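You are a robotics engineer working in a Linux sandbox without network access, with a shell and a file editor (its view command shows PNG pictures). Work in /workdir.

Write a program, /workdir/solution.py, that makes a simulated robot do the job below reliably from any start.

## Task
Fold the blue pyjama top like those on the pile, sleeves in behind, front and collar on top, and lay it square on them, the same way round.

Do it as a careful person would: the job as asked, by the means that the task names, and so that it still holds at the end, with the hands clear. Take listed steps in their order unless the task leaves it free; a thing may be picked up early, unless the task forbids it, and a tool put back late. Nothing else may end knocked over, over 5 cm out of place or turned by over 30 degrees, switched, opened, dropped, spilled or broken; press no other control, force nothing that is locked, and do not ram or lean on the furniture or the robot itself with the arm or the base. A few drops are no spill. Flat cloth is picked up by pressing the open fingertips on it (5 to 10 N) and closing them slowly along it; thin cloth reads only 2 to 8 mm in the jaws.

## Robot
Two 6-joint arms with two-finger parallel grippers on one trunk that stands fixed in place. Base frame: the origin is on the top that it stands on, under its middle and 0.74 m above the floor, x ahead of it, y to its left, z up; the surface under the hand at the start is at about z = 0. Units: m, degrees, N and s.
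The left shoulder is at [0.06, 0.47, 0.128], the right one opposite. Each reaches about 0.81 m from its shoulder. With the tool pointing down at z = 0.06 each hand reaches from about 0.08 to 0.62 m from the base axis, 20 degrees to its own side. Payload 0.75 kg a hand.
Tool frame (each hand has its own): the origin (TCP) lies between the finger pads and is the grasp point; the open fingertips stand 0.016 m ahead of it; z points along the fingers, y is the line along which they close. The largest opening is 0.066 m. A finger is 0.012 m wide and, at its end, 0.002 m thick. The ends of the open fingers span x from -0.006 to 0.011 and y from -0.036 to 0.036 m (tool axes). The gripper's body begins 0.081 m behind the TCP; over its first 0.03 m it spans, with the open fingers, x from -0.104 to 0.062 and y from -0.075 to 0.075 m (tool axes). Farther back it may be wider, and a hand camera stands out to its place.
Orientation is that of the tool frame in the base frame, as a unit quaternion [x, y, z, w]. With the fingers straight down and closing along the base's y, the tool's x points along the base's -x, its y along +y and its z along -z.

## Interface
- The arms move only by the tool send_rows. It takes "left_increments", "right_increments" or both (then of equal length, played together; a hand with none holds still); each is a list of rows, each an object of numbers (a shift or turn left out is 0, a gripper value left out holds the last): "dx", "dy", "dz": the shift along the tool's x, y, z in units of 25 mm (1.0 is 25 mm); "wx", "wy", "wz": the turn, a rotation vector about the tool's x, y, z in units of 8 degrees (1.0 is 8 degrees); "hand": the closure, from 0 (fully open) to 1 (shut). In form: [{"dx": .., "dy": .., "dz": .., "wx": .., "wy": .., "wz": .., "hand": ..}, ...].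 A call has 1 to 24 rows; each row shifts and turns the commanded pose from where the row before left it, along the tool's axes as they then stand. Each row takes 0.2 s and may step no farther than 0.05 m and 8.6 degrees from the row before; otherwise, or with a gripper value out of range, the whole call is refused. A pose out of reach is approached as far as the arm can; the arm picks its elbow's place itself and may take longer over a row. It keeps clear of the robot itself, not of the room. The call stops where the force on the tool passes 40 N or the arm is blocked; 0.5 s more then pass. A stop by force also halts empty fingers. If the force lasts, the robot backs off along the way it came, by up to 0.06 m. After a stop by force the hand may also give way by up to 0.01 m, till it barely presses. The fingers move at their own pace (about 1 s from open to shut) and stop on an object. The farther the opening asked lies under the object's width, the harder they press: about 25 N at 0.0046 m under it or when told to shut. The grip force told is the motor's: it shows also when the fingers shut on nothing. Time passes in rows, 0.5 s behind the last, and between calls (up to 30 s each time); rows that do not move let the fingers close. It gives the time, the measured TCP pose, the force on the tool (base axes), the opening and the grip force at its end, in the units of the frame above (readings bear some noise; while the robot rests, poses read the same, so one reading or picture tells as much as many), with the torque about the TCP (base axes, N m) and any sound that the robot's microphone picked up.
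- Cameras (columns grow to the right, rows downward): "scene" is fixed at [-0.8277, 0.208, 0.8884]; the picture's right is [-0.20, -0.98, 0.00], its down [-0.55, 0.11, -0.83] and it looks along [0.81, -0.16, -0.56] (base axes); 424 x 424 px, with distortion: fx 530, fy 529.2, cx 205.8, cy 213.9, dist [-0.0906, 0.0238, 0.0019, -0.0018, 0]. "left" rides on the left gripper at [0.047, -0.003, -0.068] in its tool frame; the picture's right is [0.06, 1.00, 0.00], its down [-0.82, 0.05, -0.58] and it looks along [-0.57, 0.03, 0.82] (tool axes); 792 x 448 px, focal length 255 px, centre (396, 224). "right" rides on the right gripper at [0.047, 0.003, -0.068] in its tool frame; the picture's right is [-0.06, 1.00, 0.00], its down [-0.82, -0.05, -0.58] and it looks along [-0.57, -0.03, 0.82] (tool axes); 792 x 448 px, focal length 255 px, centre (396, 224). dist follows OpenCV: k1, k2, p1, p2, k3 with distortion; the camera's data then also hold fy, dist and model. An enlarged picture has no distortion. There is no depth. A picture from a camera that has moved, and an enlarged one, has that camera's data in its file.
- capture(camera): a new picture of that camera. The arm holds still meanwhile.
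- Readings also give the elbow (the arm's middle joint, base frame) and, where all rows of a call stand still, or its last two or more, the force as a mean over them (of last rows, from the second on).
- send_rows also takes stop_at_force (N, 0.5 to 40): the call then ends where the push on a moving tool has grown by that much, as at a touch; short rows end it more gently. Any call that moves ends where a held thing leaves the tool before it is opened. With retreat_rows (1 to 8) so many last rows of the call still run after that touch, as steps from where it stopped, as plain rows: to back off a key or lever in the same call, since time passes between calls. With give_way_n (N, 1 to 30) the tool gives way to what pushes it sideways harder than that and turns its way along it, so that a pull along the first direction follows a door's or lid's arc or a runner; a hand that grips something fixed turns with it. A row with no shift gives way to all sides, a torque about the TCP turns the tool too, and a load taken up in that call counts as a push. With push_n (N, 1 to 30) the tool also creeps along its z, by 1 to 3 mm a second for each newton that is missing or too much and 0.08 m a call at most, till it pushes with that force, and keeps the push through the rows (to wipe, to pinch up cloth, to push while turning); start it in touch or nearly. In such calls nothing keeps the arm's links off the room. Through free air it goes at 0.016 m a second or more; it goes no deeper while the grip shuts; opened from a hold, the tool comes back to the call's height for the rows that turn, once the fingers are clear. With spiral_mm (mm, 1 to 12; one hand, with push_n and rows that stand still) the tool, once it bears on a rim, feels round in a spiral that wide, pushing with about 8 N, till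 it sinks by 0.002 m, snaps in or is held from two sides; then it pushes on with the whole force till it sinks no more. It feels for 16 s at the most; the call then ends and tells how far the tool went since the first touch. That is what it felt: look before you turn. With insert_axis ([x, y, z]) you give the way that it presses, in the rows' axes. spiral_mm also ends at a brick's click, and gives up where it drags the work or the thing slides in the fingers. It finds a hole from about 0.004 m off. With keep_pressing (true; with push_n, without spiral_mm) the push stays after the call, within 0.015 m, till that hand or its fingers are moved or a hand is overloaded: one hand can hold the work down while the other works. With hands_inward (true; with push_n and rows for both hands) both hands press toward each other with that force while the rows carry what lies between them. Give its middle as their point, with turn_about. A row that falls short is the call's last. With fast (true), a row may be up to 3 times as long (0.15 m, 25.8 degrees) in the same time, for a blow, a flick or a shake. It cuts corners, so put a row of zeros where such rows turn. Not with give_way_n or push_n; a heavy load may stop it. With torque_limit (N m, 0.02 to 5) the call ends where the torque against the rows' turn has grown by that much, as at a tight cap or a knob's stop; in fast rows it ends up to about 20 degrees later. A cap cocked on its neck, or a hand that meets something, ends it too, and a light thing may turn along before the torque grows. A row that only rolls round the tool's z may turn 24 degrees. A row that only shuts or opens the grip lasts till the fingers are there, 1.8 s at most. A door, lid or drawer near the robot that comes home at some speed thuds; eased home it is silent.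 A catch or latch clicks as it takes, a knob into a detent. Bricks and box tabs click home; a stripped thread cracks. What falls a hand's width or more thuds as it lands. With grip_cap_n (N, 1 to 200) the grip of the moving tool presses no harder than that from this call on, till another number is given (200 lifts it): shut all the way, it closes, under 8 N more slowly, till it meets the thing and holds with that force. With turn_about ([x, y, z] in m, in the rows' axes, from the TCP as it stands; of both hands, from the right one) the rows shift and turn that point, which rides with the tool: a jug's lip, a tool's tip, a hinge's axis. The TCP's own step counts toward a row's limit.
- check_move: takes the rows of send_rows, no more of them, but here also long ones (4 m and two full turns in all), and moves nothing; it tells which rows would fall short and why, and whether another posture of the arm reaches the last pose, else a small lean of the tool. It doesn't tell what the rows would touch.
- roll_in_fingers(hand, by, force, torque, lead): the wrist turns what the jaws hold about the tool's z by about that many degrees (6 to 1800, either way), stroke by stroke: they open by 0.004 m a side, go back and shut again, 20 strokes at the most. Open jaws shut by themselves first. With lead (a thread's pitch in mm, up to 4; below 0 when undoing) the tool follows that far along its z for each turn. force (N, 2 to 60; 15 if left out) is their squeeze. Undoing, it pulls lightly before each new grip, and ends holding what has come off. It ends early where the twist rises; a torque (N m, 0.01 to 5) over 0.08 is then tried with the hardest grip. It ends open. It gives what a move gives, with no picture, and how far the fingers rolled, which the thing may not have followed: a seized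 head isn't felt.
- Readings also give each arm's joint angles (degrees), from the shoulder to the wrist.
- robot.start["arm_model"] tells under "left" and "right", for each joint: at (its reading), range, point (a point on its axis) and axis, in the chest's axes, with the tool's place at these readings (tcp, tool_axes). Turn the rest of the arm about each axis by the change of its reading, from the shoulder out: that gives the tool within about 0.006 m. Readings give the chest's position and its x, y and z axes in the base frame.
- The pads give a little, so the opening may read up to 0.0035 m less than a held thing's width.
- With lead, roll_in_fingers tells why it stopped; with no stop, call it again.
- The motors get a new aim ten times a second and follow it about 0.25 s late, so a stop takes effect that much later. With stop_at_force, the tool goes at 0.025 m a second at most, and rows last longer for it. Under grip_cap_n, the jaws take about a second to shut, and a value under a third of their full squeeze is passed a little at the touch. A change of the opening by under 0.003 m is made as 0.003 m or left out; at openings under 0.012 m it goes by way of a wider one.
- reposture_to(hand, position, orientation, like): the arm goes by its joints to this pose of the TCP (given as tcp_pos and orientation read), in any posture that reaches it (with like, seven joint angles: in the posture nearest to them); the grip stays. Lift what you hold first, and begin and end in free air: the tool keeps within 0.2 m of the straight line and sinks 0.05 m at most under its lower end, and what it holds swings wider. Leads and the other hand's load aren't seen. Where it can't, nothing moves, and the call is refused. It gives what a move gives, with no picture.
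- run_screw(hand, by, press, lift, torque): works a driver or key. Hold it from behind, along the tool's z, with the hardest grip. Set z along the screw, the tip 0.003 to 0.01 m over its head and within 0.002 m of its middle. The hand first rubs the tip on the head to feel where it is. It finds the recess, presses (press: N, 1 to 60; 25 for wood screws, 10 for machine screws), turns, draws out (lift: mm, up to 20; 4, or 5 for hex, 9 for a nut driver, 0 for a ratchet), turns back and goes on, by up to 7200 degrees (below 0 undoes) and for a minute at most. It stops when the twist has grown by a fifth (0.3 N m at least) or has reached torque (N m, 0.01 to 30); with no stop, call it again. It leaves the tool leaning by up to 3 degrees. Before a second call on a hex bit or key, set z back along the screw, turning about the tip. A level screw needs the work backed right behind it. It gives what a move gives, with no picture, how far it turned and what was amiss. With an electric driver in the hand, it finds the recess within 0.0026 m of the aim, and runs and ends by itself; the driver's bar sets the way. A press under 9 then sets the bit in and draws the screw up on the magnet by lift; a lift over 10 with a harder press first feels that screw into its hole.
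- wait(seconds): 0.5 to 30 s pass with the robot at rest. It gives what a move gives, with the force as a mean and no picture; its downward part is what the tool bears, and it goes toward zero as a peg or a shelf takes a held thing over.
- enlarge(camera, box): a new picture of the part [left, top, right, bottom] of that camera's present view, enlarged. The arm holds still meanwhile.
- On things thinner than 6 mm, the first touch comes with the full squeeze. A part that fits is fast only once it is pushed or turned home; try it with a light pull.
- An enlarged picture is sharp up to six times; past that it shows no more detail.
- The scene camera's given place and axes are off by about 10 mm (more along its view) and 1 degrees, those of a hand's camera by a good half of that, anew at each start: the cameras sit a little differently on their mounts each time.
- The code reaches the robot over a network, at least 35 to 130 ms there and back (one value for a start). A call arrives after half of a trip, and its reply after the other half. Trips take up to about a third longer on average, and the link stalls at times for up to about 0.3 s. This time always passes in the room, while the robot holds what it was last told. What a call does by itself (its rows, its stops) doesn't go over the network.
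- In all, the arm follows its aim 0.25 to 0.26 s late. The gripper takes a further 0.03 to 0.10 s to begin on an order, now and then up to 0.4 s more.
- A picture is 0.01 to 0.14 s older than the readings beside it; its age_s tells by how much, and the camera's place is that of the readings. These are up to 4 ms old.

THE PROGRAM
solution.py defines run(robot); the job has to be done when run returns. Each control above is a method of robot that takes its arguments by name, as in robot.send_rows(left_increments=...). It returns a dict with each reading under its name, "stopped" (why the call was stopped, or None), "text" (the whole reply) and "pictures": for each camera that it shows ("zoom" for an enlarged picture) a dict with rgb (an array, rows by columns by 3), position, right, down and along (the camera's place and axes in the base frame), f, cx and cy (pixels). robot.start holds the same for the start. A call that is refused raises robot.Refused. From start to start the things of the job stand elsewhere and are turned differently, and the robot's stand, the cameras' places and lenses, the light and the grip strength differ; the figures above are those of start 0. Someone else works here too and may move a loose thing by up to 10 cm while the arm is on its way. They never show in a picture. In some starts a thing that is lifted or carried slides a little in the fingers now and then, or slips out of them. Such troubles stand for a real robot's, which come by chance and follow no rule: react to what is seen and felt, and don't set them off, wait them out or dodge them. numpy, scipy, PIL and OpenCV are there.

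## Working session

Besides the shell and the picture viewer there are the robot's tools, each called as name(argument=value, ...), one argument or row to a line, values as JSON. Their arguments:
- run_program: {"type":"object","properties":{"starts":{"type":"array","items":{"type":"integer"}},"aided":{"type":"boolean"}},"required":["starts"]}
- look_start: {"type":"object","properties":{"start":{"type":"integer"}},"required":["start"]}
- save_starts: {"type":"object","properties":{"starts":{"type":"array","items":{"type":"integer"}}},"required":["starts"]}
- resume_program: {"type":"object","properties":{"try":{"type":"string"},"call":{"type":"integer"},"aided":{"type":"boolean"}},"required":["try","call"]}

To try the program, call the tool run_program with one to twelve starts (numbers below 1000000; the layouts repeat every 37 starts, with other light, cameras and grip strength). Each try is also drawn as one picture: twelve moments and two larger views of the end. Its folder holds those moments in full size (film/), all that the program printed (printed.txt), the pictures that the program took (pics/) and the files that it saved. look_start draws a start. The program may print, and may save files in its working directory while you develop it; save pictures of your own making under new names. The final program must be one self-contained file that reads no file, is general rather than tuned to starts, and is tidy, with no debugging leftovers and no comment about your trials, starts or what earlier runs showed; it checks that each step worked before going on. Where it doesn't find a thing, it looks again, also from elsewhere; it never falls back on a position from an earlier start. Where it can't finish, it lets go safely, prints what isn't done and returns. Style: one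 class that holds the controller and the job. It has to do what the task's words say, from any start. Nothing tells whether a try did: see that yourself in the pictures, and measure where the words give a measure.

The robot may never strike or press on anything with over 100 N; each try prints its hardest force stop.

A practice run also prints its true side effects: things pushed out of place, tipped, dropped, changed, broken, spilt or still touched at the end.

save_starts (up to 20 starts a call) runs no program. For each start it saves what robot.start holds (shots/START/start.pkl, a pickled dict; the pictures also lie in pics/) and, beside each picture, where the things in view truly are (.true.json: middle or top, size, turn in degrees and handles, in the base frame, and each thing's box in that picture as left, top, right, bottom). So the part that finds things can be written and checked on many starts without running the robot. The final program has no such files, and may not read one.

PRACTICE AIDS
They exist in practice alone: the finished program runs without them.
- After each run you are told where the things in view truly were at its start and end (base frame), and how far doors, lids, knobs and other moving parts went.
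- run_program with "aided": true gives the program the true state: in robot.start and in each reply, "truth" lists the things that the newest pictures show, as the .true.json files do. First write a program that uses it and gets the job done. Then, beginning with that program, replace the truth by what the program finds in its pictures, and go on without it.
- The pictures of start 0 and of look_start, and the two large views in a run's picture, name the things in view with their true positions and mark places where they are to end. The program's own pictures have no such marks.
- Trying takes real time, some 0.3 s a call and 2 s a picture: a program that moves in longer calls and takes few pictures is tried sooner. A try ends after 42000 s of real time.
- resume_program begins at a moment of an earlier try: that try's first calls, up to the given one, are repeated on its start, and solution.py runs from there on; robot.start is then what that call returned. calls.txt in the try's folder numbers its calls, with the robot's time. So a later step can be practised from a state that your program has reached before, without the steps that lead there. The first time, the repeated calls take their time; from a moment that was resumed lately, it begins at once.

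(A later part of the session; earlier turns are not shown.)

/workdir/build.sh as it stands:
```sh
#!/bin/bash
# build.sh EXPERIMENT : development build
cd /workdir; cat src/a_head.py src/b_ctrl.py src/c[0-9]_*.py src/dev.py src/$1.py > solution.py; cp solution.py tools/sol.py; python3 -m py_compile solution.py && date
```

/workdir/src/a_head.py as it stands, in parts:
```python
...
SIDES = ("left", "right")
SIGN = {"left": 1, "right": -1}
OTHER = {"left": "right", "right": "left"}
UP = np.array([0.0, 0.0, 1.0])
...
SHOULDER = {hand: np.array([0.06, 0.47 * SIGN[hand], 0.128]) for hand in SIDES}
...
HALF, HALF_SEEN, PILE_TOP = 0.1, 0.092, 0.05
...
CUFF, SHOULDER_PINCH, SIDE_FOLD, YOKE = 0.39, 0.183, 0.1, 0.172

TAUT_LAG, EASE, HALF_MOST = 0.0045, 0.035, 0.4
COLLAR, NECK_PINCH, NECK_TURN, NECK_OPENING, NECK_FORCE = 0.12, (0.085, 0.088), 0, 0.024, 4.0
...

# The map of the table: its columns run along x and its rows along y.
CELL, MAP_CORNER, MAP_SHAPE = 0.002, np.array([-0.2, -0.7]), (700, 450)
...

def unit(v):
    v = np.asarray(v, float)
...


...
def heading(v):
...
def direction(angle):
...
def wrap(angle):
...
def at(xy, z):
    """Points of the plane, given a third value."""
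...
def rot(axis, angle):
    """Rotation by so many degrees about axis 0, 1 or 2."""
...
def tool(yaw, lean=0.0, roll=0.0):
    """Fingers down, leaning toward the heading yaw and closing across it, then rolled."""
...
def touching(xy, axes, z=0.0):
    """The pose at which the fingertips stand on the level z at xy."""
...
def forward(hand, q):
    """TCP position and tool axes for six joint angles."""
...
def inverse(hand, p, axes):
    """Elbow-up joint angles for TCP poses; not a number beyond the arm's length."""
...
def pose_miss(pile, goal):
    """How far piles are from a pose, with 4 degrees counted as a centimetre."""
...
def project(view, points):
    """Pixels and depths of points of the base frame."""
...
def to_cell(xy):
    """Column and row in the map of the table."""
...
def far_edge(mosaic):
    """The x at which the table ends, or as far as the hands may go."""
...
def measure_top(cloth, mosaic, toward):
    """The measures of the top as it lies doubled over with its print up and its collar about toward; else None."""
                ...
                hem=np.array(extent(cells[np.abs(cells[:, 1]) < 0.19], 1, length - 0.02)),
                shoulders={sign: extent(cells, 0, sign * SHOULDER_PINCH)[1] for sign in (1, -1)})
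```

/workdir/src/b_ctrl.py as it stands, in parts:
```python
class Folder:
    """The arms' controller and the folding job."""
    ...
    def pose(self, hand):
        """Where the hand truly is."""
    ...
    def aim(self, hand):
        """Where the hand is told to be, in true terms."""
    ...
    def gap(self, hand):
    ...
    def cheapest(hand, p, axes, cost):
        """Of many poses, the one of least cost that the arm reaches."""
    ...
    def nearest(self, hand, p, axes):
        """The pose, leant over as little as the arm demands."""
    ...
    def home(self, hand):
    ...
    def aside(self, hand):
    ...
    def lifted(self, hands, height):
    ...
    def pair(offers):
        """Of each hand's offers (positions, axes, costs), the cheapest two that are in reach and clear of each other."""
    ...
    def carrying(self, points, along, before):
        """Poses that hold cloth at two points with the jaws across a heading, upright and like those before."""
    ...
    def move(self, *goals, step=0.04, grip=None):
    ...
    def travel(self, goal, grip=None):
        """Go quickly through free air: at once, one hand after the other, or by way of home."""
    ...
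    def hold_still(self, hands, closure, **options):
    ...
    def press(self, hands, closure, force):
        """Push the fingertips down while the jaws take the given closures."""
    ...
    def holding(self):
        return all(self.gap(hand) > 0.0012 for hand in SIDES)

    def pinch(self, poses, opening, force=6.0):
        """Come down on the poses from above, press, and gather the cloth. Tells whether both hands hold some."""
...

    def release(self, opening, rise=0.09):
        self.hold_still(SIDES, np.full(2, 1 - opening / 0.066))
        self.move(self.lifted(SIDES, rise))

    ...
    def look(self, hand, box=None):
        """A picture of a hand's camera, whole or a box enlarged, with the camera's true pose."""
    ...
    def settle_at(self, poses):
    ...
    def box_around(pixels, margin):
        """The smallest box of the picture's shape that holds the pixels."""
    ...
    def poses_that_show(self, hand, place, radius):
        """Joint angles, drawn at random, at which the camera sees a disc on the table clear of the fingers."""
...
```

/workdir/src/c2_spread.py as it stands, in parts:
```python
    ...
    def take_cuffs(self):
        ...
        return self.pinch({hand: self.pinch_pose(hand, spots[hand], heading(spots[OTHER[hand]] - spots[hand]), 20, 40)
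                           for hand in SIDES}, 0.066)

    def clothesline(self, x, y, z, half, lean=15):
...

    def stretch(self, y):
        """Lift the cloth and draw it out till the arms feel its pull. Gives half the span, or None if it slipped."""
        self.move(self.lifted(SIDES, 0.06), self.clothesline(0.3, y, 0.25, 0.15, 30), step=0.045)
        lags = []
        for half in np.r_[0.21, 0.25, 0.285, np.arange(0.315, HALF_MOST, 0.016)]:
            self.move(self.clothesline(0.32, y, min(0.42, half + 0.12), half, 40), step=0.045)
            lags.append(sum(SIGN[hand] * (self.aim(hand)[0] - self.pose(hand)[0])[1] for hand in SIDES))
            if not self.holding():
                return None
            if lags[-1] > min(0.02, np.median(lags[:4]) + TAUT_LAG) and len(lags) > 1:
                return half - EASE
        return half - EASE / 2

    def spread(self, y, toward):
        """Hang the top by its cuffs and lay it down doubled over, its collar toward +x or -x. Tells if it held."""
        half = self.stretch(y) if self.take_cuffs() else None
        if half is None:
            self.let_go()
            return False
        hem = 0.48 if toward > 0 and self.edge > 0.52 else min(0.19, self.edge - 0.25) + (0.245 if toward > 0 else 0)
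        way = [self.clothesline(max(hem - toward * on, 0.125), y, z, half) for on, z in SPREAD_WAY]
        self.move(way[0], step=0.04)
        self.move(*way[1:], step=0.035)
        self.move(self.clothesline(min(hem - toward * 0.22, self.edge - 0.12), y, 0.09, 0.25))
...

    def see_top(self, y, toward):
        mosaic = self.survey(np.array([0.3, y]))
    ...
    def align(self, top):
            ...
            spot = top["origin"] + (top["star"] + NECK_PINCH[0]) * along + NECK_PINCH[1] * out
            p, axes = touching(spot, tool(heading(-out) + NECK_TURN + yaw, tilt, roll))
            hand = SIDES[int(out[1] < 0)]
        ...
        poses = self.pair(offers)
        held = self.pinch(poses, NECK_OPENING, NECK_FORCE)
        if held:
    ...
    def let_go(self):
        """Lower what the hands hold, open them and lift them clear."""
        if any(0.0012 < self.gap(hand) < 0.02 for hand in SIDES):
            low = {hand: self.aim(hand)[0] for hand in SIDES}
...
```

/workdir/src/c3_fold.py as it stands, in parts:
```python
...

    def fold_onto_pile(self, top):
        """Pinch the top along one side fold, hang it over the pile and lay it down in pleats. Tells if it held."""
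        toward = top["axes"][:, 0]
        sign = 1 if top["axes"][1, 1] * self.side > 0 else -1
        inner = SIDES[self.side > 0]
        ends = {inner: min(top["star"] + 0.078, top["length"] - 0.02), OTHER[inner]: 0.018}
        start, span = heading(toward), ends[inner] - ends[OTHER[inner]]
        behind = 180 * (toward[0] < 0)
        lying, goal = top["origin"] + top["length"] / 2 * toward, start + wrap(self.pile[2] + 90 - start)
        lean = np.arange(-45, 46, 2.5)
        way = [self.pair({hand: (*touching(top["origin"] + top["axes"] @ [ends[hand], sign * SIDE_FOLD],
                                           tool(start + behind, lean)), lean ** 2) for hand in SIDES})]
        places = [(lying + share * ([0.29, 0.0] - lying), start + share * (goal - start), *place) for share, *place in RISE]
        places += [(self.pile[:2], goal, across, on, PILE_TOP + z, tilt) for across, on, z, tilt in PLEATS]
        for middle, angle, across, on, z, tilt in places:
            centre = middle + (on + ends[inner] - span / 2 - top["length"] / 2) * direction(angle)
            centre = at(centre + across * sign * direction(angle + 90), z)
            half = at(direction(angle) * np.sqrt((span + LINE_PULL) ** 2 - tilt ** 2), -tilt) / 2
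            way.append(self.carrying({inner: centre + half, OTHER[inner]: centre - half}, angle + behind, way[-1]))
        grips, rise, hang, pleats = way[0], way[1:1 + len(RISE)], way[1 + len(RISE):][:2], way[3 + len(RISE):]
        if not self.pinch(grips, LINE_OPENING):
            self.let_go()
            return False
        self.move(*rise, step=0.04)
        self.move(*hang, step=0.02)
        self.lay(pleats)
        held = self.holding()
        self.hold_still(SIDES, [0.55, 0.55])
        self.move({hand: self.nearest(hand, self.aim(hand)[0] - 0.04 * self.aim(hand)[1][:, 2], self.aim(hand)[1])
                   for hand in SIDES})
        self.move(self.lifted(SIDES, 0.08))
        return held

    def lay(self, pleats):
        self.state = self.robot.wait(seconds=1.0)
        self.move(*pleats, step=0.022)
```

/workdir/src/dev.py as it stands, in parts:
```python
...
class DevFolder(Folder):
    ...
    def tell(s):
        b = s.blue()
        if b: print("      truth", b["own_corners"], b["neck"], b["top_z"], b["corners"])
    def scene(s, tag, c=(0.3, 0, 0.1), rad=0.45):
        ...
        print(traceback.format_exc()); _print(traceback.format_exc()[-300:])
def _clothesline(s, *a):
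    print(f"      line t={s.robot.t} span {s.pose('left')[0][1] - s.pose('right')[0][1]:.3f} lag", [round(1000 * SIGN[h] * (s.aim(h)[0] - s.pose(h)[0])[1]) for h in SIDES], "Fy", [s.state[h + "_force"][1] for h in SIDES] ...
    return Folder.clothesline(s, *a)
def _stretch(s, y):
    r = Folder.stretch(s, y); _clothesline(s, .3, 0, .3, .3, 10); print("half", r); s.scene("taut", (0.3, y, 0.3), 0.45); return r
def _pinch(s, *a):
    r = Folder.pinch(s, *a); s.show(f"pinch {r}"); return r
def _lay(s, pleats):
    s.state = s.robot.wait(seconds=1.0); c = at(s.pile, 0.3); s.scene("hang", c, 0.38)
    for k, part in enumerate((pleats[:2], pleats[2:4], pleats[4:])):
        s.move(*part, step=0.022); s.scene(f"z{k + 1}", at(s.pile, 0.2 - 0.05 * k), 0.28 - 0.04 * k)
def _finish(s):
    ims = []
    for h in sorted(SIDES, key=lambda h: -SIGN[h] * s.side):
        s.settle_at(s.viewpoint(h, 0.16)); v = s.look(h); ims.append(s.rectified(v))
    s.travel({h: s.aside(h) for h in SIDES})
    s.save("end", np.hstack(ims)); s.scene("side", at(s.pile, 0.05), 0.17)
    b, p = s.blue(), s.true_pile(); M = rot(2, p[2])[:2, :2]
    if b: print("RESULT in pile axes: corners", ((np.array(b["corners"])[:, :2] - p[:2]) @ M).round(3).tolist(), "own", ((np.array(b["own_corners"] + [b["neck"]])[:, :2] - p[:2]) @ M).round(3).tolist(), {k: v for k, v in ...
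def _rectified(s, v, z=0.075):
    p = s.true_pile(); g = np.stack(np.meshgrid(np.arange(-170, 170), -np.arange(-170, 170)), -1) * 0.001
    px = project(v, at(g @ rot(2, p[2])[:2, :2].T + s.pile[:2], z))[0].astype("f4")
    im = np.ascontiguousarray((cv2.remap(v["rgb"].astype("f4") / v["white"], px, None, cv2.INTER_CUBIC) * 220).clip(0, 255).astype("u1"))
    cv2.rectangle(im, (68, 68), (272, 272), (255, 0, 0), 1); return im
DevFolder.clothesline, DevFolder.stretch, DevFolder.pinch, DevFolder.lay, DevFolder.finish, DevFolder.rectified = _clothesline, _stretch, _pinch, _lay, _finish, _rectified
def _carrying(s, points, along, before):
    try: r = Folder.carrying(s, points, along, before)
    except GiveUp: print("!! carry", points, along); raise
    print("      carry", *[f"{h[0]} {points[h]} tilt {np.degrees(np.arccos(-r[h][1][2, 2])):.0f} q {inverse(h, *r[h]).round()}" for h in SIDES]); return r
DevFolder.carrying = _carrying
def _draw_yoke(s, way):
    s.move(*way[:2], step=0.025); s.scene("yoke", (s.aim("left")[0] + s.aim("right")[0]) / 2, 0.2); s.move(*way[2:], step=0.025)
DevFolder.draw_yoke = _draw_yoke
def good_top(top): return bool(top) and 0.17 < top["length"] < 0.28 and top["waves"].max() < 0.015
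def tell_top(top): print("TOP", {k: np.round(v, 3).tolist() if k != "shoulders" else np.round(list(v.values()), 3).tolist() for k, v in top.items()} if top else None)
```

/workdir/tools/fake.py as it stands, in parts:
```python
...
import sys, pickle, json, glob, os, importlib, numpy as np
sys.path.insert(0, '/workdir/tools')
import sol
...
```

View /workdir/v/a.png

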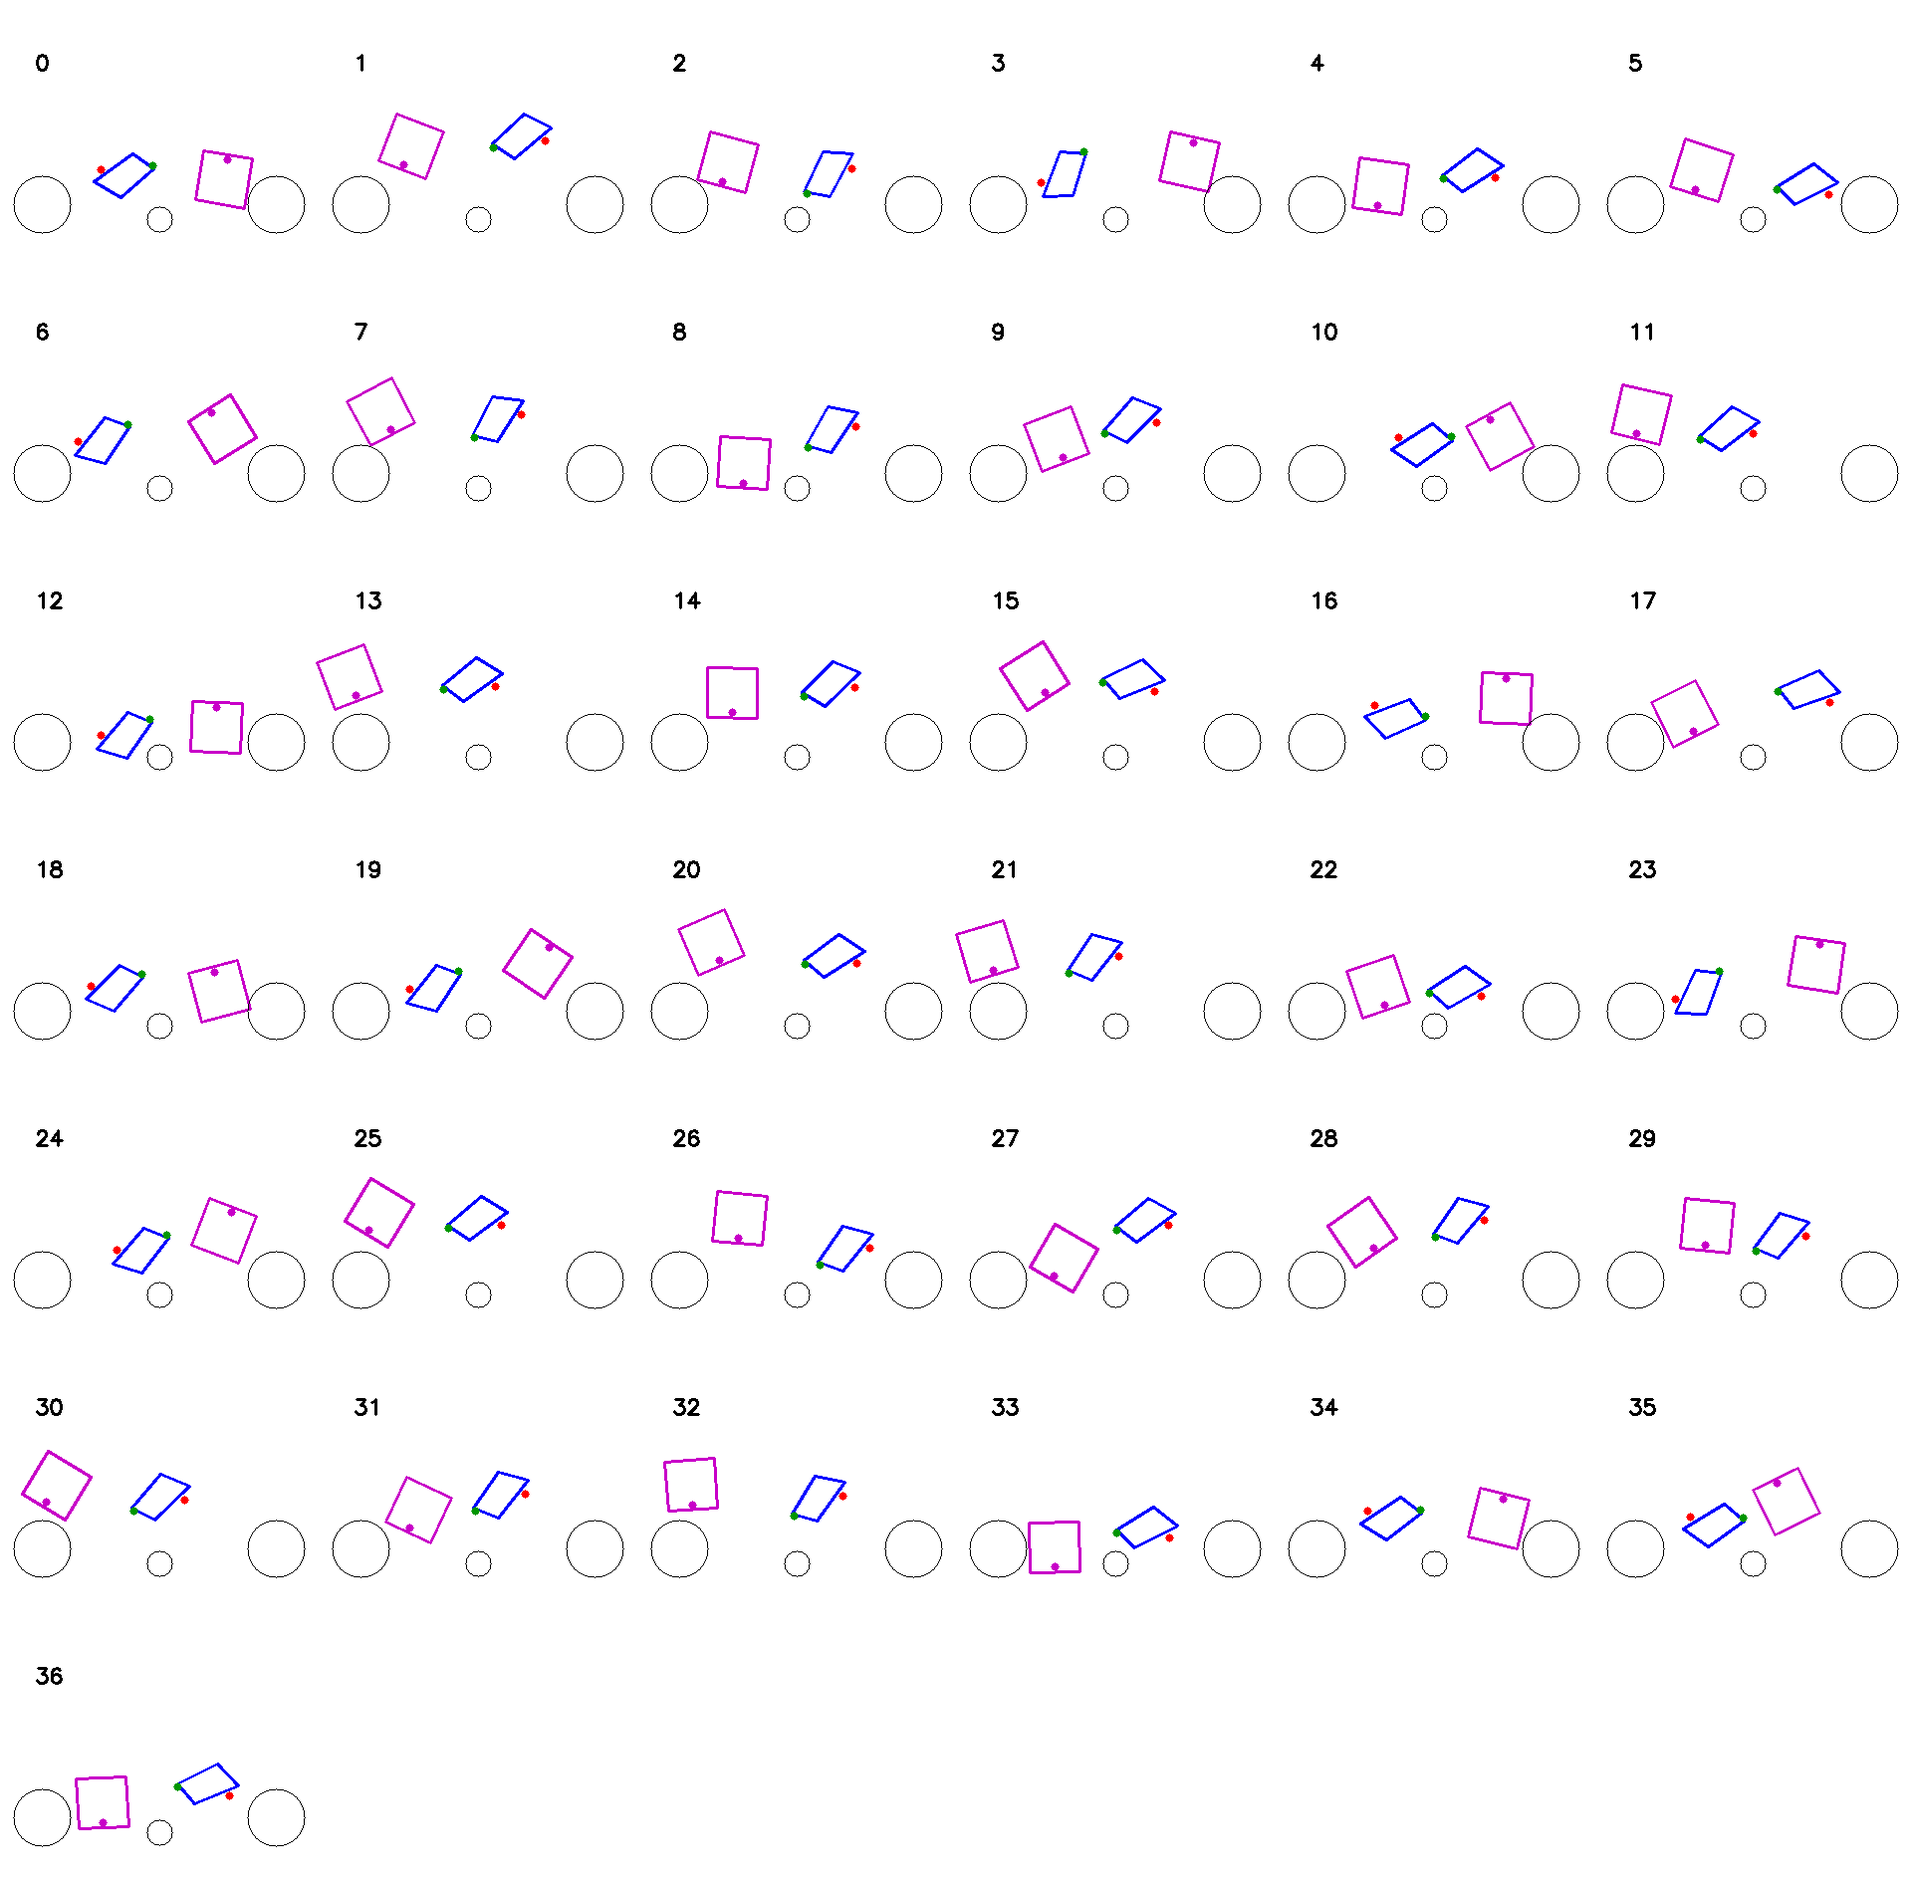

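```bash
cd /workdir && python3 - <<'E'
import re
p='src/b_ctrl.py'; s=open(p).read()
old=s[s.index("    def pinch(self, poses, opening"):s.index("    def release(self")]
new='''    def pinch(self, poses, openings, force=6.0, least=HELD):
        """Press on the poses and gather cloth, from ever wider openings till each hand holds enough. Tells if they do."""
        hands = list(poses)
        self.travel({hand: self.nearest(hand, p + 0.1 * UP, axes) for hand, (p, axes) in poses.items()},
                    closure_for(openings[0]))
        for opening in openings:
            start = closure_for(opening)
            if any(self.gap(hand) < 0.012 for hand in hands):
                self.hold_still(hands, [start])
            self.move(*[{hand: (poses[hand][0] + z * UP, poses[hand][1]) for hand in hands} for z in (0.02, 0.002)],
                      step=0.03)
            self.press(hands, np.r_[np.full(4, start), np.linspace(start, 1, 2 + int(opening / 0.025))[1:]], force)
            if any(self.gap(hand) > 0.012 for hand in hands):
                self.hold_still(hands, [1.0, 1.0])
            hands = [hand for hand in hands if self.gap(hand) < least]
            if not hands:
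                break
        return not hands

'''
s=s.replace(old,new)
s=s.replace("return all(self.gap(hand) > 0.0012 for hand in SIDES)","return all(self.gap(hand) > HELD for hand in SIDES)")
s=s.replace("np.full(2, 1 - opening / 0.066))","np.full(2, closure_for(opening)))")
s+='''
    def overhead(self, hand, place, height):
        """A pose whose camera looks down on a place from straight above, or nearly, between the open fingers."""
        yaw, tilt, far = np.meshgrid(np.arange(0, 360, 15.0), np.arange(0, 40, 3.0), height + np.array([0, -0.03, -0.06]))
        toward = rot(2, heading(place - SHOULDER[hand]))
        axes = toward @ rot(1, -tilt) @ toward.T @ tool(yaw, 16)
        p = place - far[..., None] * (axes @ rot(1, -16) @ UP) - axes @ self.seat[hand][0]
        q = inverse(hand, p, axes)
        return self.cheapest(hand, p, axes, tilt - 150 * far + 0.04 * (np.abs(q[..., 3]) + np.abs(q[..., 5])))
'''
open(p,'w').write(s)

p='src/a_head.py'; s=open(p).read()
old=s[s.index("TAUT_LAG, EASE"):s.index("# The map of the table")]
new='''HELD, ALL_LAYERS = 0.0012, 0.0028
HALF_SPAN = 0.347
COLLAR, NECK_PINCH, NECK_OPENINGS, NECK_FORCE = 0.12, (0.085, 0.088), (0.03, 0.035, 0.04), 4.0
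SPREAD_WAY = [(-0.02, 0.36), (0.0, 0.31), (0.11, 0.18), (0.235, 0.09)]
ALIGN_WAY = lambda shift: [(0, 0.055), (shift, 0.05), (shift, 0.008)]
LINE_PULL, LINE_OPENINGS, LINE_ENDS = 0.0, (0.045, 0.052, 0.06), (0.018, 0.08)
RISE = [(0, 0.1, 0, 0.08, 0), (0, 0.08, 0, 0.22, 0), (0.25, 0.055, 0, 0.31, 0), (0.5, 0.03, 0, 0.40, 0), (0.75, 0, 0, 0.49, 0), (1, -0.03, 0, 0.57, 0)]

# The way on which the hanging top is laid in pleats: across the pile, toward its collar, above its top, and how much
# higher the folded end is held.
HANG = [(-0.04, 0.14, 0.53, 0), (-0.04, 0.085, 0.53, 0)]
PLEATS = [[(-0.035, 0.085, 0.5, 0), (0.07, 0.07, 0.40, 0)], [(-0.05, 0.01, 0.275, 0), (-0.115, 0, 0.205, 0)],
          [(-0.09, 0, 0.185, 0), (-0.02, 0, 0.145, 0)], [(0.05, 0, 0.09, 0), (0.1, 0, 0.04, 0)]]
SWEEP = 0.0

'''
s=s.replace(old,new)
s=s.replace("def unit(v):","def closure_for(opening):\n    return 1 - opening / 0.066\n\n\ndef unit(v):")
open(p,'w').write(s)

p='src/c2_spread.py'; s=open(p).read()
s=s.replace("for hand in SIDES}, 0.066)","for hand in SIDES}, (0.066, 0.066))")
old=s[s.index("    def stretch(self"):s.index("    def see_top(")]
new='''    def stretch(self, y):
        """Lift the cloth and draw it out between the hands, unless it pulls at them. Tells if both still hold it."""
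        self.move(self.lifted(SIDES, 0.06), self.clothesline(0.3, y, 0.25, 0.15, 30), step=0.045)
        for half in (0.21, 0.25, 0.285, 0.315, HALF_SPAN):
            if not self.holding():
                return False
            self.move(self.clothesline(0.32, y, min(0.42, half + 0.12), half, 40), step=0.045)
            if sum(SIGN[hand] * (self.aim(hand)[0] - self.pose(hand)[0])[1] for hand in SIDES) > 0.024:
                return False
        return self.holding()

    def spread(self, y, toward):
        """Hang the top by its cuffs and lay it down doubled over, its collar toward +x or -x. Tells if it held."""
        hem = 0.48 if toward > 0 and self.edge > 0.52 else min(0.19, self.edge - 0.25) + (0.245 if toward > 0 else 0)
        way = [self.clothesline(max(hem - toward * on, 0.125), y, z, HALF_SPAN) for on, z in SPREAD_WAY]
        way.append(self.clothesline(min(hem - toward * 0.22, self.edge - 0.12), y - 0.035 * self.side, 0.09, 0.235))
        if not (self.take_cuffs() and self.stretch(y) and self.move(way[0]) and self.move(*way[1:], step=0.035)):
            self.let_go()
            return False
        self.release(0.066)
        return True

'''
s=s.replace(old,new)
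s=s.replace("heading(-out) + NECK_TURN + yaw","heading(-out) + yaw").replace("NECK_OPENING, NECK_FORCE","NECK_OPENINGS, NECK_FORCE").replace("0.0012 <","HELD <")
open(p,'w').write(s)

p='src/c3_fold.py'; s=open(p).read()
s=s[:s.index("    def fold_onto_pile")]+'''    def fold_onto_pile(self, top):
        """Pinch the top along one side fold, hang it over the pile and lay it down in pleats. Tells if it held."""
        toward = top["axes"][:, 0]
        sign = 1 if top["axes"][1, 1] * self.side > 0 else -1
        inner = SIDES[self.side > 0]
        ends = {inner: min(top["star"] + LINE_ENDS[1], top["length"] - 0.02), OTHER[inner]: LINE_ENDS[0]}
        start, span = heading(toward), ends[inner] - ends[OTHER[inner]]
        behind = 180 * (toward[0] < 0)
        lying, goal = top["origin"] + top["length"] / 2 * toward, start + wrap(self.pile[2] + 90 - start)
        yaw, lean = (a.ravel() for a in np.meshgrid(np.arange(-30, 31, 5.0), np.arange(-45, 46, 2.5)))
        last = grips = self.pair({hand: (*touching(top["origin"] + top["axes"] @ [ends[hand], sign * SIDE_FOLD],
                                                   tool(start + behind + yaw, lean)), lean ** 2 + 4 * yaw ** 2)
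                                  for hand in SIDES})
        stages = [[(lying + share * ([0.29, 0.0] - lying), start + share * (goal - start), *place)
                   for share, *place in RISE]]
        stages += [[(self.pile[:2], goal, across, on, PILE_TOP + z, tilt) for across, on, z, tilt in stage]
                   for stage in [HANG] + PLEATS]
        for stage in stages:
            for index, (middle, angle, across, on, z, tilt) in enumerate(stage):
                centre = middle + (on + ends[inner] - span / 2 - top["length"] / 2) * direction(angle)
                centre = at(centre + across * sign * direction(angle + 90), z)
                half = at(direction(angle) * np.sqrt((span + LINE_PULL) ** 2 - tilt ** 2), -tilt) / 2
                last = stage[index] = self.carrying({inner: centre + half, OTHER[inner]: centre - half},
                                                    angle + behind, last)
        if not self.pinch(grips, LINE_OPENINGS, least=ALL_LAYERS):
            self.release(0.066)
            return False
        self.move(*stages[0], step=0.04)
        self.move(*stages[1], step=0.02)
        self.lay(stages[2:])
        held = self.holding()
        self.hold_still(SIDES, [0.6, 0.6])
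        if SWEEP:
            self.move({hand: self.nearest(hand, self.aim(hand)[0] + at(SWEEP * sign * direction(goal + 90), 0.0),
                                          self.aim(hand)[1]) for hand in SIDES}, step=0.015)
        self.move({hand: self.nearest(hand, self.aim(hand)[0] - 0.04 * self.aim(hand)[1][:, 2], self.aim(hand)[1])
                   for hand in SIDES})
        self.move(self.lifted(SIDES, 0.08))
        return held

    def lay(self, pleats):
        self.state = self.robot.wait(seconds=1.0)
        self.move(*sum(pleats, []), step=0.022)
'''
open(p,'w').write(s)

p='src/dev.py'; s=open(p).read()
s=s[:s.index("def _clothesline")]+'''def _stretch(s, y):
    r = Folder.stretch(s, y); s.show(f"stretch {r}"); s.tell(); return r
def _pinch(s, *a, **k):
    r = Folder.pinch(s, *a, **k); s.show(f"pinch {r}"); return r
def _press(s, hands, closure, force):
    Folder.press(s, hands, closure, force); print(f"      press #{s.robot.n}", round((1 - closure[0]) * 66), {h: round(s.gap(h) * 1000, 1) for h in hands})
def _inpile(s, pts):
    p = s.true_pile(); return ((np.array(pts)[:, :2] - p[:2]) @ rot(2, p[2])[:2, :2] * 1000).round().astype(int).tolist()
def _both(s, tag):
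    s.save(tag, np.hstack([s.look(h)["rgb"][:400, 146:646] for h in SIDES])); s.show(tag); b = s.blue()
    print("      in pile: hands", s.inpile([s.pose(h)[0] for h in SIDES]), "cuffs/shoulders/neck", s.inpile(b["own_corners"] + [b["neck"]]), "z", [round(1000 * c[2]) for c in b["own_corners"] + [b["neck"]]])
def _lay(s, pleats):
    s.state = s.robot.wait(seconds=1.0); s.scene("hang", at(s.pile, 0.3), 0.38); s.both("z0")
    for k, part in enumerate(pleats):
        s.move(*part, step=0.022); s.both(f"z{k + 1}")
def _zoom(s, h, rad=0.15):
    v = s.look(h); px = project(v, at(s.pile[:2] + rad * 1.1 * direction(np.arange(0, 360, 30)), 0.06))[0]
    return s.look(h, s.box_around(px, 0))
def _finish(s, sides=True):
    h = SIDES[s.side < 0]
    s.settle_at({h: s.overhead(h, at(s.pile, 0.07), 0.42), OTHER[h]: s.aside(OTHER[h])}); v = s.zoom(h); ims = [s.rectified(v)]; views = [v]
    for h in (h, OTHER[h]) if sides else ():
        place = at(s.pile, 0.06); q = s.poses_that_show(h, place, 0.13)
        if not len(q): continue
        p, axes = forward(h, q); d = p + axes @ s.seat[h][0] - place; k = np.argmin(d[:, 2] / np.linalg.norm(d[:, :2], axis=1) + 0.5 * np.abs(axes[:, 2, 1]))
        s.settle_at({h: (p[k], axes[k]), OTHER[h]: s.aside(OTHER[h])}); v = s.zoom(h); views.append(v)
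        im = (v["rgb"].astype("f4") / v["white"] * 220).clip(0, 255).astype("u1"); H, W = im.shape[:2]
        ims.append(cv2.resize(im[:, W // 7:-W // 7], (430, 340), interpolation=cv2.INTER_AREA))
    s.travel({h: s.aside(h) for h in SIDES}); s.save("end", np.hstack(ims)); pickle.dump((views, s.pile, s.true_pile(), s.blue()), open(f"v{s.robot.n:03d}.pkl", "wb"))
    b = s.blue()
    if b: print("RESULT corners", s.inpile(b["corners"]), "own", s.inpile(b["own_corners"] + [b["neck"]]), "centre", s.inpile([b["centre"]]), b["centre"][2], "top", b["top_z"], "open", b["lies_open"], "pile", s.true_pile(), s.true_pile("green"))
def _rectified(s, v, z=0.07):
    p = s.true_pile(); g = np.stack(np.meshgrid(np.arange(-170, 170), -np.arange(-170, 170)), -1) * 0.001
    px = project(v, at(g @ rot(2, p[2])[:2, :2].T + s.pile[:2], z))[0].astype("f4")
    im = np.ascontiguousarray((cv2.remap(cv2.GaussianBlur(v["rgb"].astype("f4"), (0, 0), 0.7) / v["white"], px, None, cv2.INTER_LINEAR) * 220).clip(0, 255).astype("u1"))
    cv2.rectangle(im, (68, 68), (272, 272), (255, 0, 0), 1); return im
def _carrying(s, points, along, before):
    try: r = Folder.carrying(s, points, along, before)
    except GiveUp: print("!! carry", points, along); raise
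    if __name__ == "sol": print("      carry", *[f"{h[0]} {points[h]} tilt {np.degrees(np.arccos(-r[h][1][2, 2])):.0f} q {inverse(h, *r[h]).round()}" for h in SIDES])
    return r
for _n in "stretch pinch press inpile both lay zoom finish rectified carrying".split(): setattr(DevFolder, _n, globals()["_" + _n])
def good_top(top): return bool(top) and 0.17 < top["length"] < 0.28 and top["waves"].max() < 0.015
def aligned(top): return good_top(top) and abs(top["length"] - top["star"] - COLLAR) < 0.02 and 0.185 < top["length"] < 0.22
def tell_top(top): print("TOP", {k: np.round(v, 3).tolist() if k != "shoulders" else np.round(list(v.values()), 3).tolist() for k, v in top.items()} if top else None)
def prepare(f):
    """Up to the aligned top and the staged pile."""
    if not f.resumed:
        f.calibrate(); f.side = 1 if f.pile[1] > 0 else -1
        f.tag = "heap"; m = f.survey([0.3, -0.08 * f.side]); f.edge = far_edge(m); print("edge", f.edge)
    y, toward = -0.115 * f.side, -f.side
    stand = np.array([min(0.26, f.edge - 0.12), 0.205 * f.side, 90 + 90 * f.side])
    if not f.resumed:
        f.locate_pile(SIDES[f.side < 0]); f.pile_home = f.pile.copy()
        if f.pile_room()(stand) > 0.03:
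            print("OUT", f.slide_pile(stand, 0.022), f.true_pile()); f.survey([0.3, y])
    top = measure_top(f.cloth, f.mosaic, np.array([toward, 0.0])) if f.resumed else None
    for k in range(2):
        if good_top(top): break
        print("spread", f.spread(y, toward)); f.tag = "L"; top = f.see_top(y, toward); tell_top(top)
    for k in range(2):
        if aligned(top) or not good_top(top): break
        print("align", f.align(top)); f.tag = "A"; top = f.see_top(y, toward); tell_top(top)
    if not aligned(top): return None
    if pose_miss(f.pile, stand) > 0.035:
        print("OUT late", f.slide_pile(stand, 0.022), f.true_pile()); top = f.see_top(y, toward); tell_top(top)
    f.spot_pile(); print("pile", f.pile, f.true_pile())
    return top
'''
open(p,'w').write(s)
E
cat > src/e14.py <<'E'
def tilted(stages, k): return [[(a, o + (0.4 * k if z > 0.35 else 0), z, k * np.clip((z - 0.2) / 0.25, 0, 1)) for a, o, z, t in st] for st in stages]
G = PLEATS[:2] + [[(-0.09, 0, 0.18, 0), (-0.02, 0, 0.125, 0)], [(0.05, 0, 0.07, 0), (0.1, 0, 0.04, 0)]]
T = PLEATS[:2] + [[(-0.085, 0, 0.195, 0), (-0.01, 0, 0.165, 0)], [(0.06, 0, 0.11, 0), (0.095, 0, 0.06, 0), (0.105, 0, 0.04, 0)]]
VARS = [dict(), dict(PLEATS=G, SWEEP=0.025), dict(PLEATS=T, SWEEP=0.025), dict(PLEATS=tilted(PLEATS, -0.025), HANG=tilted([HANG], -0.025)[0], LINE_ENDS=(0.018, 0.085))]
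STARTS = [149, 151, 155, 159, 162, 158, 163, 164, 152, 171, 173, 179]
PLAN = {n: VARS[k % 4] for k, n in enumerate(STARTS)}
def experiment(f):
    V = PLAN.get(f.number(), {}); globals().update({k: v for k, v in V.items() if k.isupper()}); print(V)
    top = prepare(f)
    if top: print("fold", f.fold_onto_pile(top)); f.finish()
E
cat > tools/t12.py <<'E'
"""Dry run of spread, align and fold for reach. env V verbose, VAR variant index"""
import sys,os,time; sys.path.insert(0,'/workdir/tools')
from fake import *; from tr import truth
import cv2; from sol import *
os.makedirs('/tmp/w',exist_ok=True); os.chdir('/tmp/w'); rnd=np.random.default_rng(int(os.environ.get('SEED',1)))
if os.environ.get('VAR'): sol.__dict__.update(sol.VARS[int(os.environ['VAR'])])
for k in [int(a) for a in sys.argv[1:]] or range(37):
    r=Fake(k); f=sol.DevFolder(r); L=[]; sol.print=lambda *a,**k:L.append(' '.join(map(str,a))); T=truth(k); f.scene=f.both=lambda *a:None
    f.side=1 if T['pink']['centre'][1]>0 else -1; f.edge=min(.56,{5:.37,33:.362,22:.42,4:.416}.get(k,.5)) if f.side>0 else .56
    f.pile=np.array([min(0.26,f.edge-0.12),0.205*f.side,90+90*f.side])+rnd.uniform(-1,1,3)*[.02,.02,10]
    m=np.zeros(sol.MAP_SHAPE,'u1'); c=np.array(T['blue']['own_corners'])[:2,:2]; cv2.line(m,*[tuple(to_cell(p).astype(int).tolist()) for p in c],1,5); f.cloth=m>0
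    f.travel({h:f.home(h) for h in sol.SIDES}); y=-.115*f.side; toward=-f.side*(-1 if os.environ.get('FLIP') else 1); stage='spread'; t0=time.time()
    try:
        f.spread(y,toward); x=(0.205 if toward>0 else min(.43,f.edge-.025)); stage='align'
        a=(0 if toward>0 else 180)+rnd.uniform(-5,5); top=dict(origin=np.array([x+rnd.uniform(-.02,.02),y-f.side*rnd.uniform(.02,.07)]),axes=rot(2,a)[:2,:2],length=.232,star=.06,shoulders={1:.122,-1:.122})
        f.travel({h:f.home(h) for h in sol.SIDES}); f.align(top); stage='fold'
        top['origin']=top['origin']+.032*top['axes'][:,0]; top["length"]=.2; top["star"]=.088; top['shoulders']={1:.138,-1:.138}
        f.travel({h:f.home(h) for h in sol.SIDES}); f.fold_onto_pile(top); stage='look'; h=SIDES[f.side<0]; o=f.overhead(h,at(f.pile,.07),.42); stage='ok'
    except sol.GiveUp as e: stage+=repr(e)
    if os.environ.get("V"): print(*L,sep="\n"); print(o,o[0]+o[1]@f.seat[h][0])
    print(k,f.side,stage,f.pile,top['origin'],'t',round(r.st['t']),'cpu',round(time.time()-t0),[l for l in L if '!!' in l][:3],sorted(r.warn)[:1])
E
./build.sh e14 && V=1 python3 tools/t12.py 1 | cut -c1-220 && (python3 tools/t12.py | cut -c1-250 > /tmp/o1 & VAR=3 python3 tools/t12.py 0 1 2 3 4 5 6 7 8 9 10 11 12| cut -c1-250 >/tmp/o2; wait; cat /tmp/o1 /tmp/o2); python3 -c "print([n%37 for n in [149, 151, 155, 159, 162, 158, 163, 164, 152, 171, 173, 179]])"; grep -h TOP runs/016_start11[3568]/log.txt | cut -c1-60
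```

```text
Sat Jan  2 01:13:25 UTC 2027
   #1 send_rows ['fast']: 
   #2 send_rows ['fast']: 
   #3 send_rows []: 
   #4 send_rows ['push_n']: 
      press #4 66 {'left': 4.0, 'right': 4.0}
[pinch True] #4 t=7.0 wall=0 | l [ 0.288 -0.066  0.021] e[-0.  3.  8.] F[0.3, -0.6, 0.2] g4.0 | r [ 0.314 -0.27   0.019] e[ 0. -3.  8.] F[-0.7, 0.4, -0.7] g4.0
   #5 send_rows []: 
   #6 send_rows []: 
   #7 send_rows []: 
   #8 send_rows []: 
   #9 send_rows []: 
   #10 send_rows []: 
[stretch True] #10 t=16.400000000000002 wall=0 | l [0.32  0.235 0.428] e[-0.  3.  8.] F[0.3, -0.6, 0.2] g4.0 | r [ 0.32  -0.465  0.428] e[ 0. -3.  8.] F[-0.7, 0.4, -0.7] g4.0
      truth [[0.315, -0.271, 0.004], [0.288, -0.063, 0.002], [0.341, -0.161, 0.001], [0.356, -0.173, 0.001]] [0.262, -0.15, 0.002] 0.102 [[0.423, -0.185, 0.032], [0.301, -0.058, 0.036], [0.244, -0.146, 0.01], [0.367, -0.
   #11 send_rows []: 
   #12 send_rows []: 
   #13 send_rows []: 
   #14 send_rows []: 
   #15 send_rows ['fast']: 
   #16 send_rows ['fast']: 
   #17 send_rows []: 
   #18 send_rows ['push_n']: 
      press #18 30 {'left': 4.0, 'right': 4.0}
[pinch True] #18 t=31.400000000000002 wall=0 | l [ 0.27  -0.072  0.028] e[-0.  3.  8.] F[0.3, -0.6, 0.2] g4.0 | r [ 0.285 -0.254  0.027] e[ 0. -2.  9.] F[-0.7, 0.4, -0.7] g4.0
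   #19 send_rows []: 
   #20 send_rows []: 
   #21 send_rows []: 
   #22 send_rows ['fast']: 
      carry l [ 0.365 -0.06   0.08 ] tilt 15 q [59. 47. 45.  3. 73. 63.] r [ 0.215 -0.072  0.08 ] tilt 15 q [ 76.  14. 100. -16.  62.  78.]
      carry l [ 0.366 -0.08   0.22 ] tilt 35 q [59. 34. 48.  7. 65. 62.] r [ 0.217 -0.092  0.22 ] tilt 10 q [72.  7. 82. -9. 87. 68.]
      carry l [ 0.343 -0.041  0.31 ] tilt 35 q [60. 26. 42.  4. 77. 84.] r [ 0.206 -0.102  0.31 ] tilt 5 q [ 70.   8.  63.  -4. 106.  45.]
      carry l [ 0.329 -0.005  0.4  ] tilt 45 q [ 55.  17.  42.  15.  78. 101.] r [ 0.221 -0.109  0.4  ] tilt 15 q [ 67.   9.  42.  -2. 114.  22.]
      carry l [0.327 0.032 0.49 ] tilt 60 q [ 52.   7.  47.  19.  69. 118.] r [ 0.26  -0.102  0.49 ] tilt 45 q [61. -1. 47.  2. 89. -2.]
      carry l [0.33  0.078 0.57 ] tilt 70 q [ 48.   4.  39.  20.  69. 136.] r [ 0.311 -0.071  0.57 ] tilt 70 q [ 51.   2.  41.  17.  68. -28.]
      carry l [0.293 0.161 0.58 ] tilt 65 q [ 40.  -7.  46.  24.  80. 133.] r [0.274 0.012 0.58 ] tilt 80 q [ 65.   7.  41.   4.  51. -18.]
      carry l [0.3   0.215 0.58 ] tilt 60 q [ 28.  -6.  39.  33.  93. 130.] r [0.281 0.066 0.58 ] tilt 90 q [ 67.  13.  41.   1.  35. -16.]
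      carry l [0.295 0.216 0.55 ] tilt 55 q [ 30. -10.  48.  30.  93. 128.] r [0.276 0.067 0.55 ] tilt 80 q [ 68.  15.  37.  -0.  48. -15.]
      carry l [0.192 0.244 0.45 ] tilt 20 q [ 57. -15.  60.   4. 115. 142.] r [0.174 0.095 0.45 ] tilt 60 q [77. 16. 44.  6. 61. -6.]
      carry l [0.319 0.288 0.325] tilt 5 q [ 33.  -8.  79.   3. 105. 117.] r [0.3   0.139 0.325] tilt 55 q [ 64.  31.  42.  19.  56. -23.]
      carry l [0.385 0.29  0.255] tilt 0 q [ 29.   3.  80.  -0.  97. 112.] r [0.366 0.141 0.255] tilt 50 q [ 62.  38.  41.   6.  52. -22.]
      carry l [0.36  0.293 0.235] tilt 0 q [ 31.  -2.  90.  -0.  92. 113.] r [0.341 0.144 0.235] tilt 45 q [ 65.  39.  40.   3.  56. -19.]
      carry l [0.29  0.302 0.195] tilt 0 q [ 36. -14. 110.  -0.  84. 119.] r [0.272 0.153 0.195] tilt 35 q [ 72.  41.  38.  -3.  65. -11.]
      carry l [0.221 0.311 0.14 ] tilt 0 q [ 45. -23. 128.  -0.  75. 128.] r [0.202 0.162 0.14 ] tilt 30 q [79. 42. 46. -6. 62. -2.]
      carry l [0.171 0.317 0.09 ] tilt 0 q [ 54. -27. 142.  -0.  66. 137.] r [0.153 0.168 0.09 ] tilt 25 q [84. 47. 45. -7. 64.  3.]
   #23 send_rows ['fast']: 
   #24 send_rows []: 
   #25 send_rows ['push_n']: 
      press #25 45 {'left': 4.0, 'right': 4.0}
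[pinch True] #25 t=43.400000000000006 wall=2 | l [ 0.36  -0.057  0.028] e[-0.  3.  8.] F[0.3, -0.6, 0.2] g4.0 | r [ 0.208 -0.074  0.03 ] e[ 0. -2.  9.] F[-0.7, 0.4, -0.7] g4.0
   #26 send_rows []: 
   #27 send_rows []: 
   #28 wait ['seconds']: 
   #29 send_rows []: 
   #30 send_rows []: 
   #31 send_rows []: 
   #32 send_rows []: 
   #33 send_rows []: 
   #34 send_rows []: 
   #35 send_rows []: 
(array([0.15 , 0.336, 0.373]), array([[-0.68 ,  0.707,  0.195],
       [ 0.68 ,  0.707, -0.195],
       [-0.276,  0.   , -0.961]])) [0.103 0.38  0.426]
1 1 ok [  0.26    0.223 172.883] [ 0.391 -0.159] t 65 cpu 2 [] []
0 -1 ok [ 0.26  -0.187 -7.117] [0.229 0.159] t 62 cpu 3 [] []
1 1 ok [  0.273   0.201 180.992] [ 0.408 -0.159] t 66 cpu 2 [] []
2 1 ok [  0.253   0.217 176.064] [ 0.383 -0.155] t 65 cpu 2 [] []
3 -1 ok [ 0.248 -0.215  5.007] [0.236 0.183] t 63 cpu 2 [] []
4 1 ok [  0.278   0.214 180.825] [ 0.345 -0.182] t 64 cpu 2 [] []
5 1 ok [  0.251   0.19  182.47 ] [ 0.318 -0.182] t 65 cpu 2 [] []
6 -1 ok [ 0.242 -0.204 -0.813] [0.243 0.175] t 63 cpu 2 [] []
7 1 ok [  0.264   0.195 186.798] [ 0.398 -0.173] t 65 cpu 2 [] []
8 1 ok [  0.246   0.218 183.666] [ 0.386 -0.177] t 66 cpu 2 [] []
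9 1 ok [  0.248   0.188 187.105] [ 0.413 -0.161] t 64 cpu 2 [] []
10 -1 ok [ 0.251 -0.225  2.914] [0.25 0.15] t 63 cpu 3 [] []
11 1 ok [  0.249   0.211 186.101] [ 0.384 -0.162] t 64 cpu 2 [] []
12 -1 ok [ 0.276 -0.208  1.79 ] [0.244 0.178] t 64 cpu 3 [] []
13 1 ok [  0.273   0.22  183.207] [ 0.409 -0.144] t 64 cpu 2 [] []
14 1 ok [  0.273   0.188 186.51 ] [ 0.393 -0.149] t 64 cpu 3 [] []
15 1 ok [  0.268   0.192 177.925] [ 0.389 -0.153] t 63 cpu 3 [] []
16 -1 ok [ 0.244 -0.2   -2.392] [0.243 0.158] t 63 cpu 3 [] []
17 1 ok [  0.275   0.21  186.205] [ 0.4   -0.144] t 63 cpu 2 [] []
18 -1 ok [ 0.28  -0.215 -4.863] [0.227 0.171] t 62 cpu 2 [] []
19 -1 ok [ 0.268 -0.22  -2.475] [0.244 0.157] t 63 cpu 3 [] []
20 1 ok [  0.263   0.219 184.529] [ 0.396 -0.153] t 64 cpu 3 [] []
21 1 ok [  0.244   0.193 175.676] [ 0.391 -0.163] t 64 cpu 2 [] []
22 1 ok [  0.279   0.216 185.823] [ 0.367 -0.182] t 64 cpu 3 [] []
23 -1 ok [ 0.268 -0.205 -8.458] [0.226 0.142] t 63 cpu 3 [] []
24 -1 ok [ 0.26  -0.194 -4.1  ] [0.238 0.144] t 63 cpu 3 [] []
25 1 ok [  0.279   0.201 175.905] [ 0.383 -0.174] t 64 cpu 2 [] []
26 1 ok [  0.248   0.201 174.638] [ 0.394 -0.186] t 64 cpu 2 [] []
27 1 ok [  0.265   0.213 180.431] [ 0.394 -0.181] t 64 cpu 3 [] []
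28 1 ok [  0.248   0.225 185.166] [ 0.404 -0.153] t 65 cpu 2 [] []
29 1 ok [  0.255   0.205 170.334] [ 0.417 -0.149] t 64 cpu 2 [] []
30 1 ok [  0.27    0.203 174.186] [ 0.379 -0.152] t 63 cpu 2 [] []
31 1 ok [  0.28    0.195 186.981] [ 0.41  -0.167] t 64 cpu 2 [] []
32 1 ok [  0.255   0.215 170.53 ] [ 0.393 -0.159] t 65 cpu 2 [] []
33 1 ok [  0.227   0.194 181.241] [ 0.317 -0.165] t 64 cpu 2 [] []
34 -1 ok [ 0.274 -0.196  2.036] [0.248 0.146] t 63 cpu 2 [] []
35 -1 ok [ 0.243 -0.186  0.8  ] [0.238 0.167] t 63 cpu 3 [] []
36 1 ok [  0.241   0.192 183.494] [ 0.384 -0.183] t 63 cpu 2 [] []
0 -1 ok [ 0.26  -0.187 -7.117] [0.229 0.159] t 62 cpu 3 [] []
1 1 ok [  0.273   0.201 180.992] [ 0.408 -0.159] t 66 cpu 3 [] []
2 1 ok [  0.253   0.217 176.064] [ 0.383 -0.155] t 65 cpu 2 [] []
3 -1 ok [ 0.248 -0.215  5.007] [0.236 0.183] t 63 cpu 2 [] []
4 1 ok [  0.278   0.214 180.825] [ 0.345 -0.182] t 64 cpu 2 [] []
5 1 ok [  0.251   0.19  182.47 ] [ 0.318 -0.182] t 65 cpu 2 [] []
6 -1 ok [ 0.242 -0.204 -0.813] [0.243 0.175] t 63 cpu 2 [] []
7 1 ok [  0.264   0.195 186.798] [ 0.398 -0.173] t 66 cpu 2 [] []
8 1 ok [  0.246   0.218 183.666] [ 0.386 -0.177] t 66 cpu 2 [] []
9 1 ok [  0.248   0.188 187.105] [ 0.413 -0.161] t 64 cpu 3 [] []
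10 -1 ok [ 0.251 -0.225  2.914] [0.25 0.15] t 64 cpu 3 [] []
11 1 ok [  0.249   0.211 186.101] [ 0.384 -0.162] t 64 cpu 2 [] []
12 -1 ok [ 0.276 -0.208  1.79 ] [0.244 0.178] t 64 cpu 2 [] []
[1, 3, 7, 11, 14, 10, 15, 16, 4, 23, 25, 31]
TOP {'origin': [0.405, -0.186], 'axes': [[-0.999, 0.048], [-
TOP {'origin': [0.371, -0.188], 'axes': [[-0.998, 0.065], [-
TOP {'origin': [0.426, -0.183], 'axes': [[-0.999, -0.043], [
TOP {'origin': [0.405, -0.18], 'axes': [[-1.0, -0.019], [0.0
TOP {'origin': [0.394, -0.194], 'axes': [[-0.998, 0.064], [-
TOP {'origin': [0.358, -0.201], 'axes': [[-0.999, 0.054], [-
TOP {'origin': [0.431, -0.188], 'axes': [[-1.0, 0.025], [-0.
TOP {'origin': [0.403, -0.188], 'axes': [[-1.0, 0.011], [-0.
```

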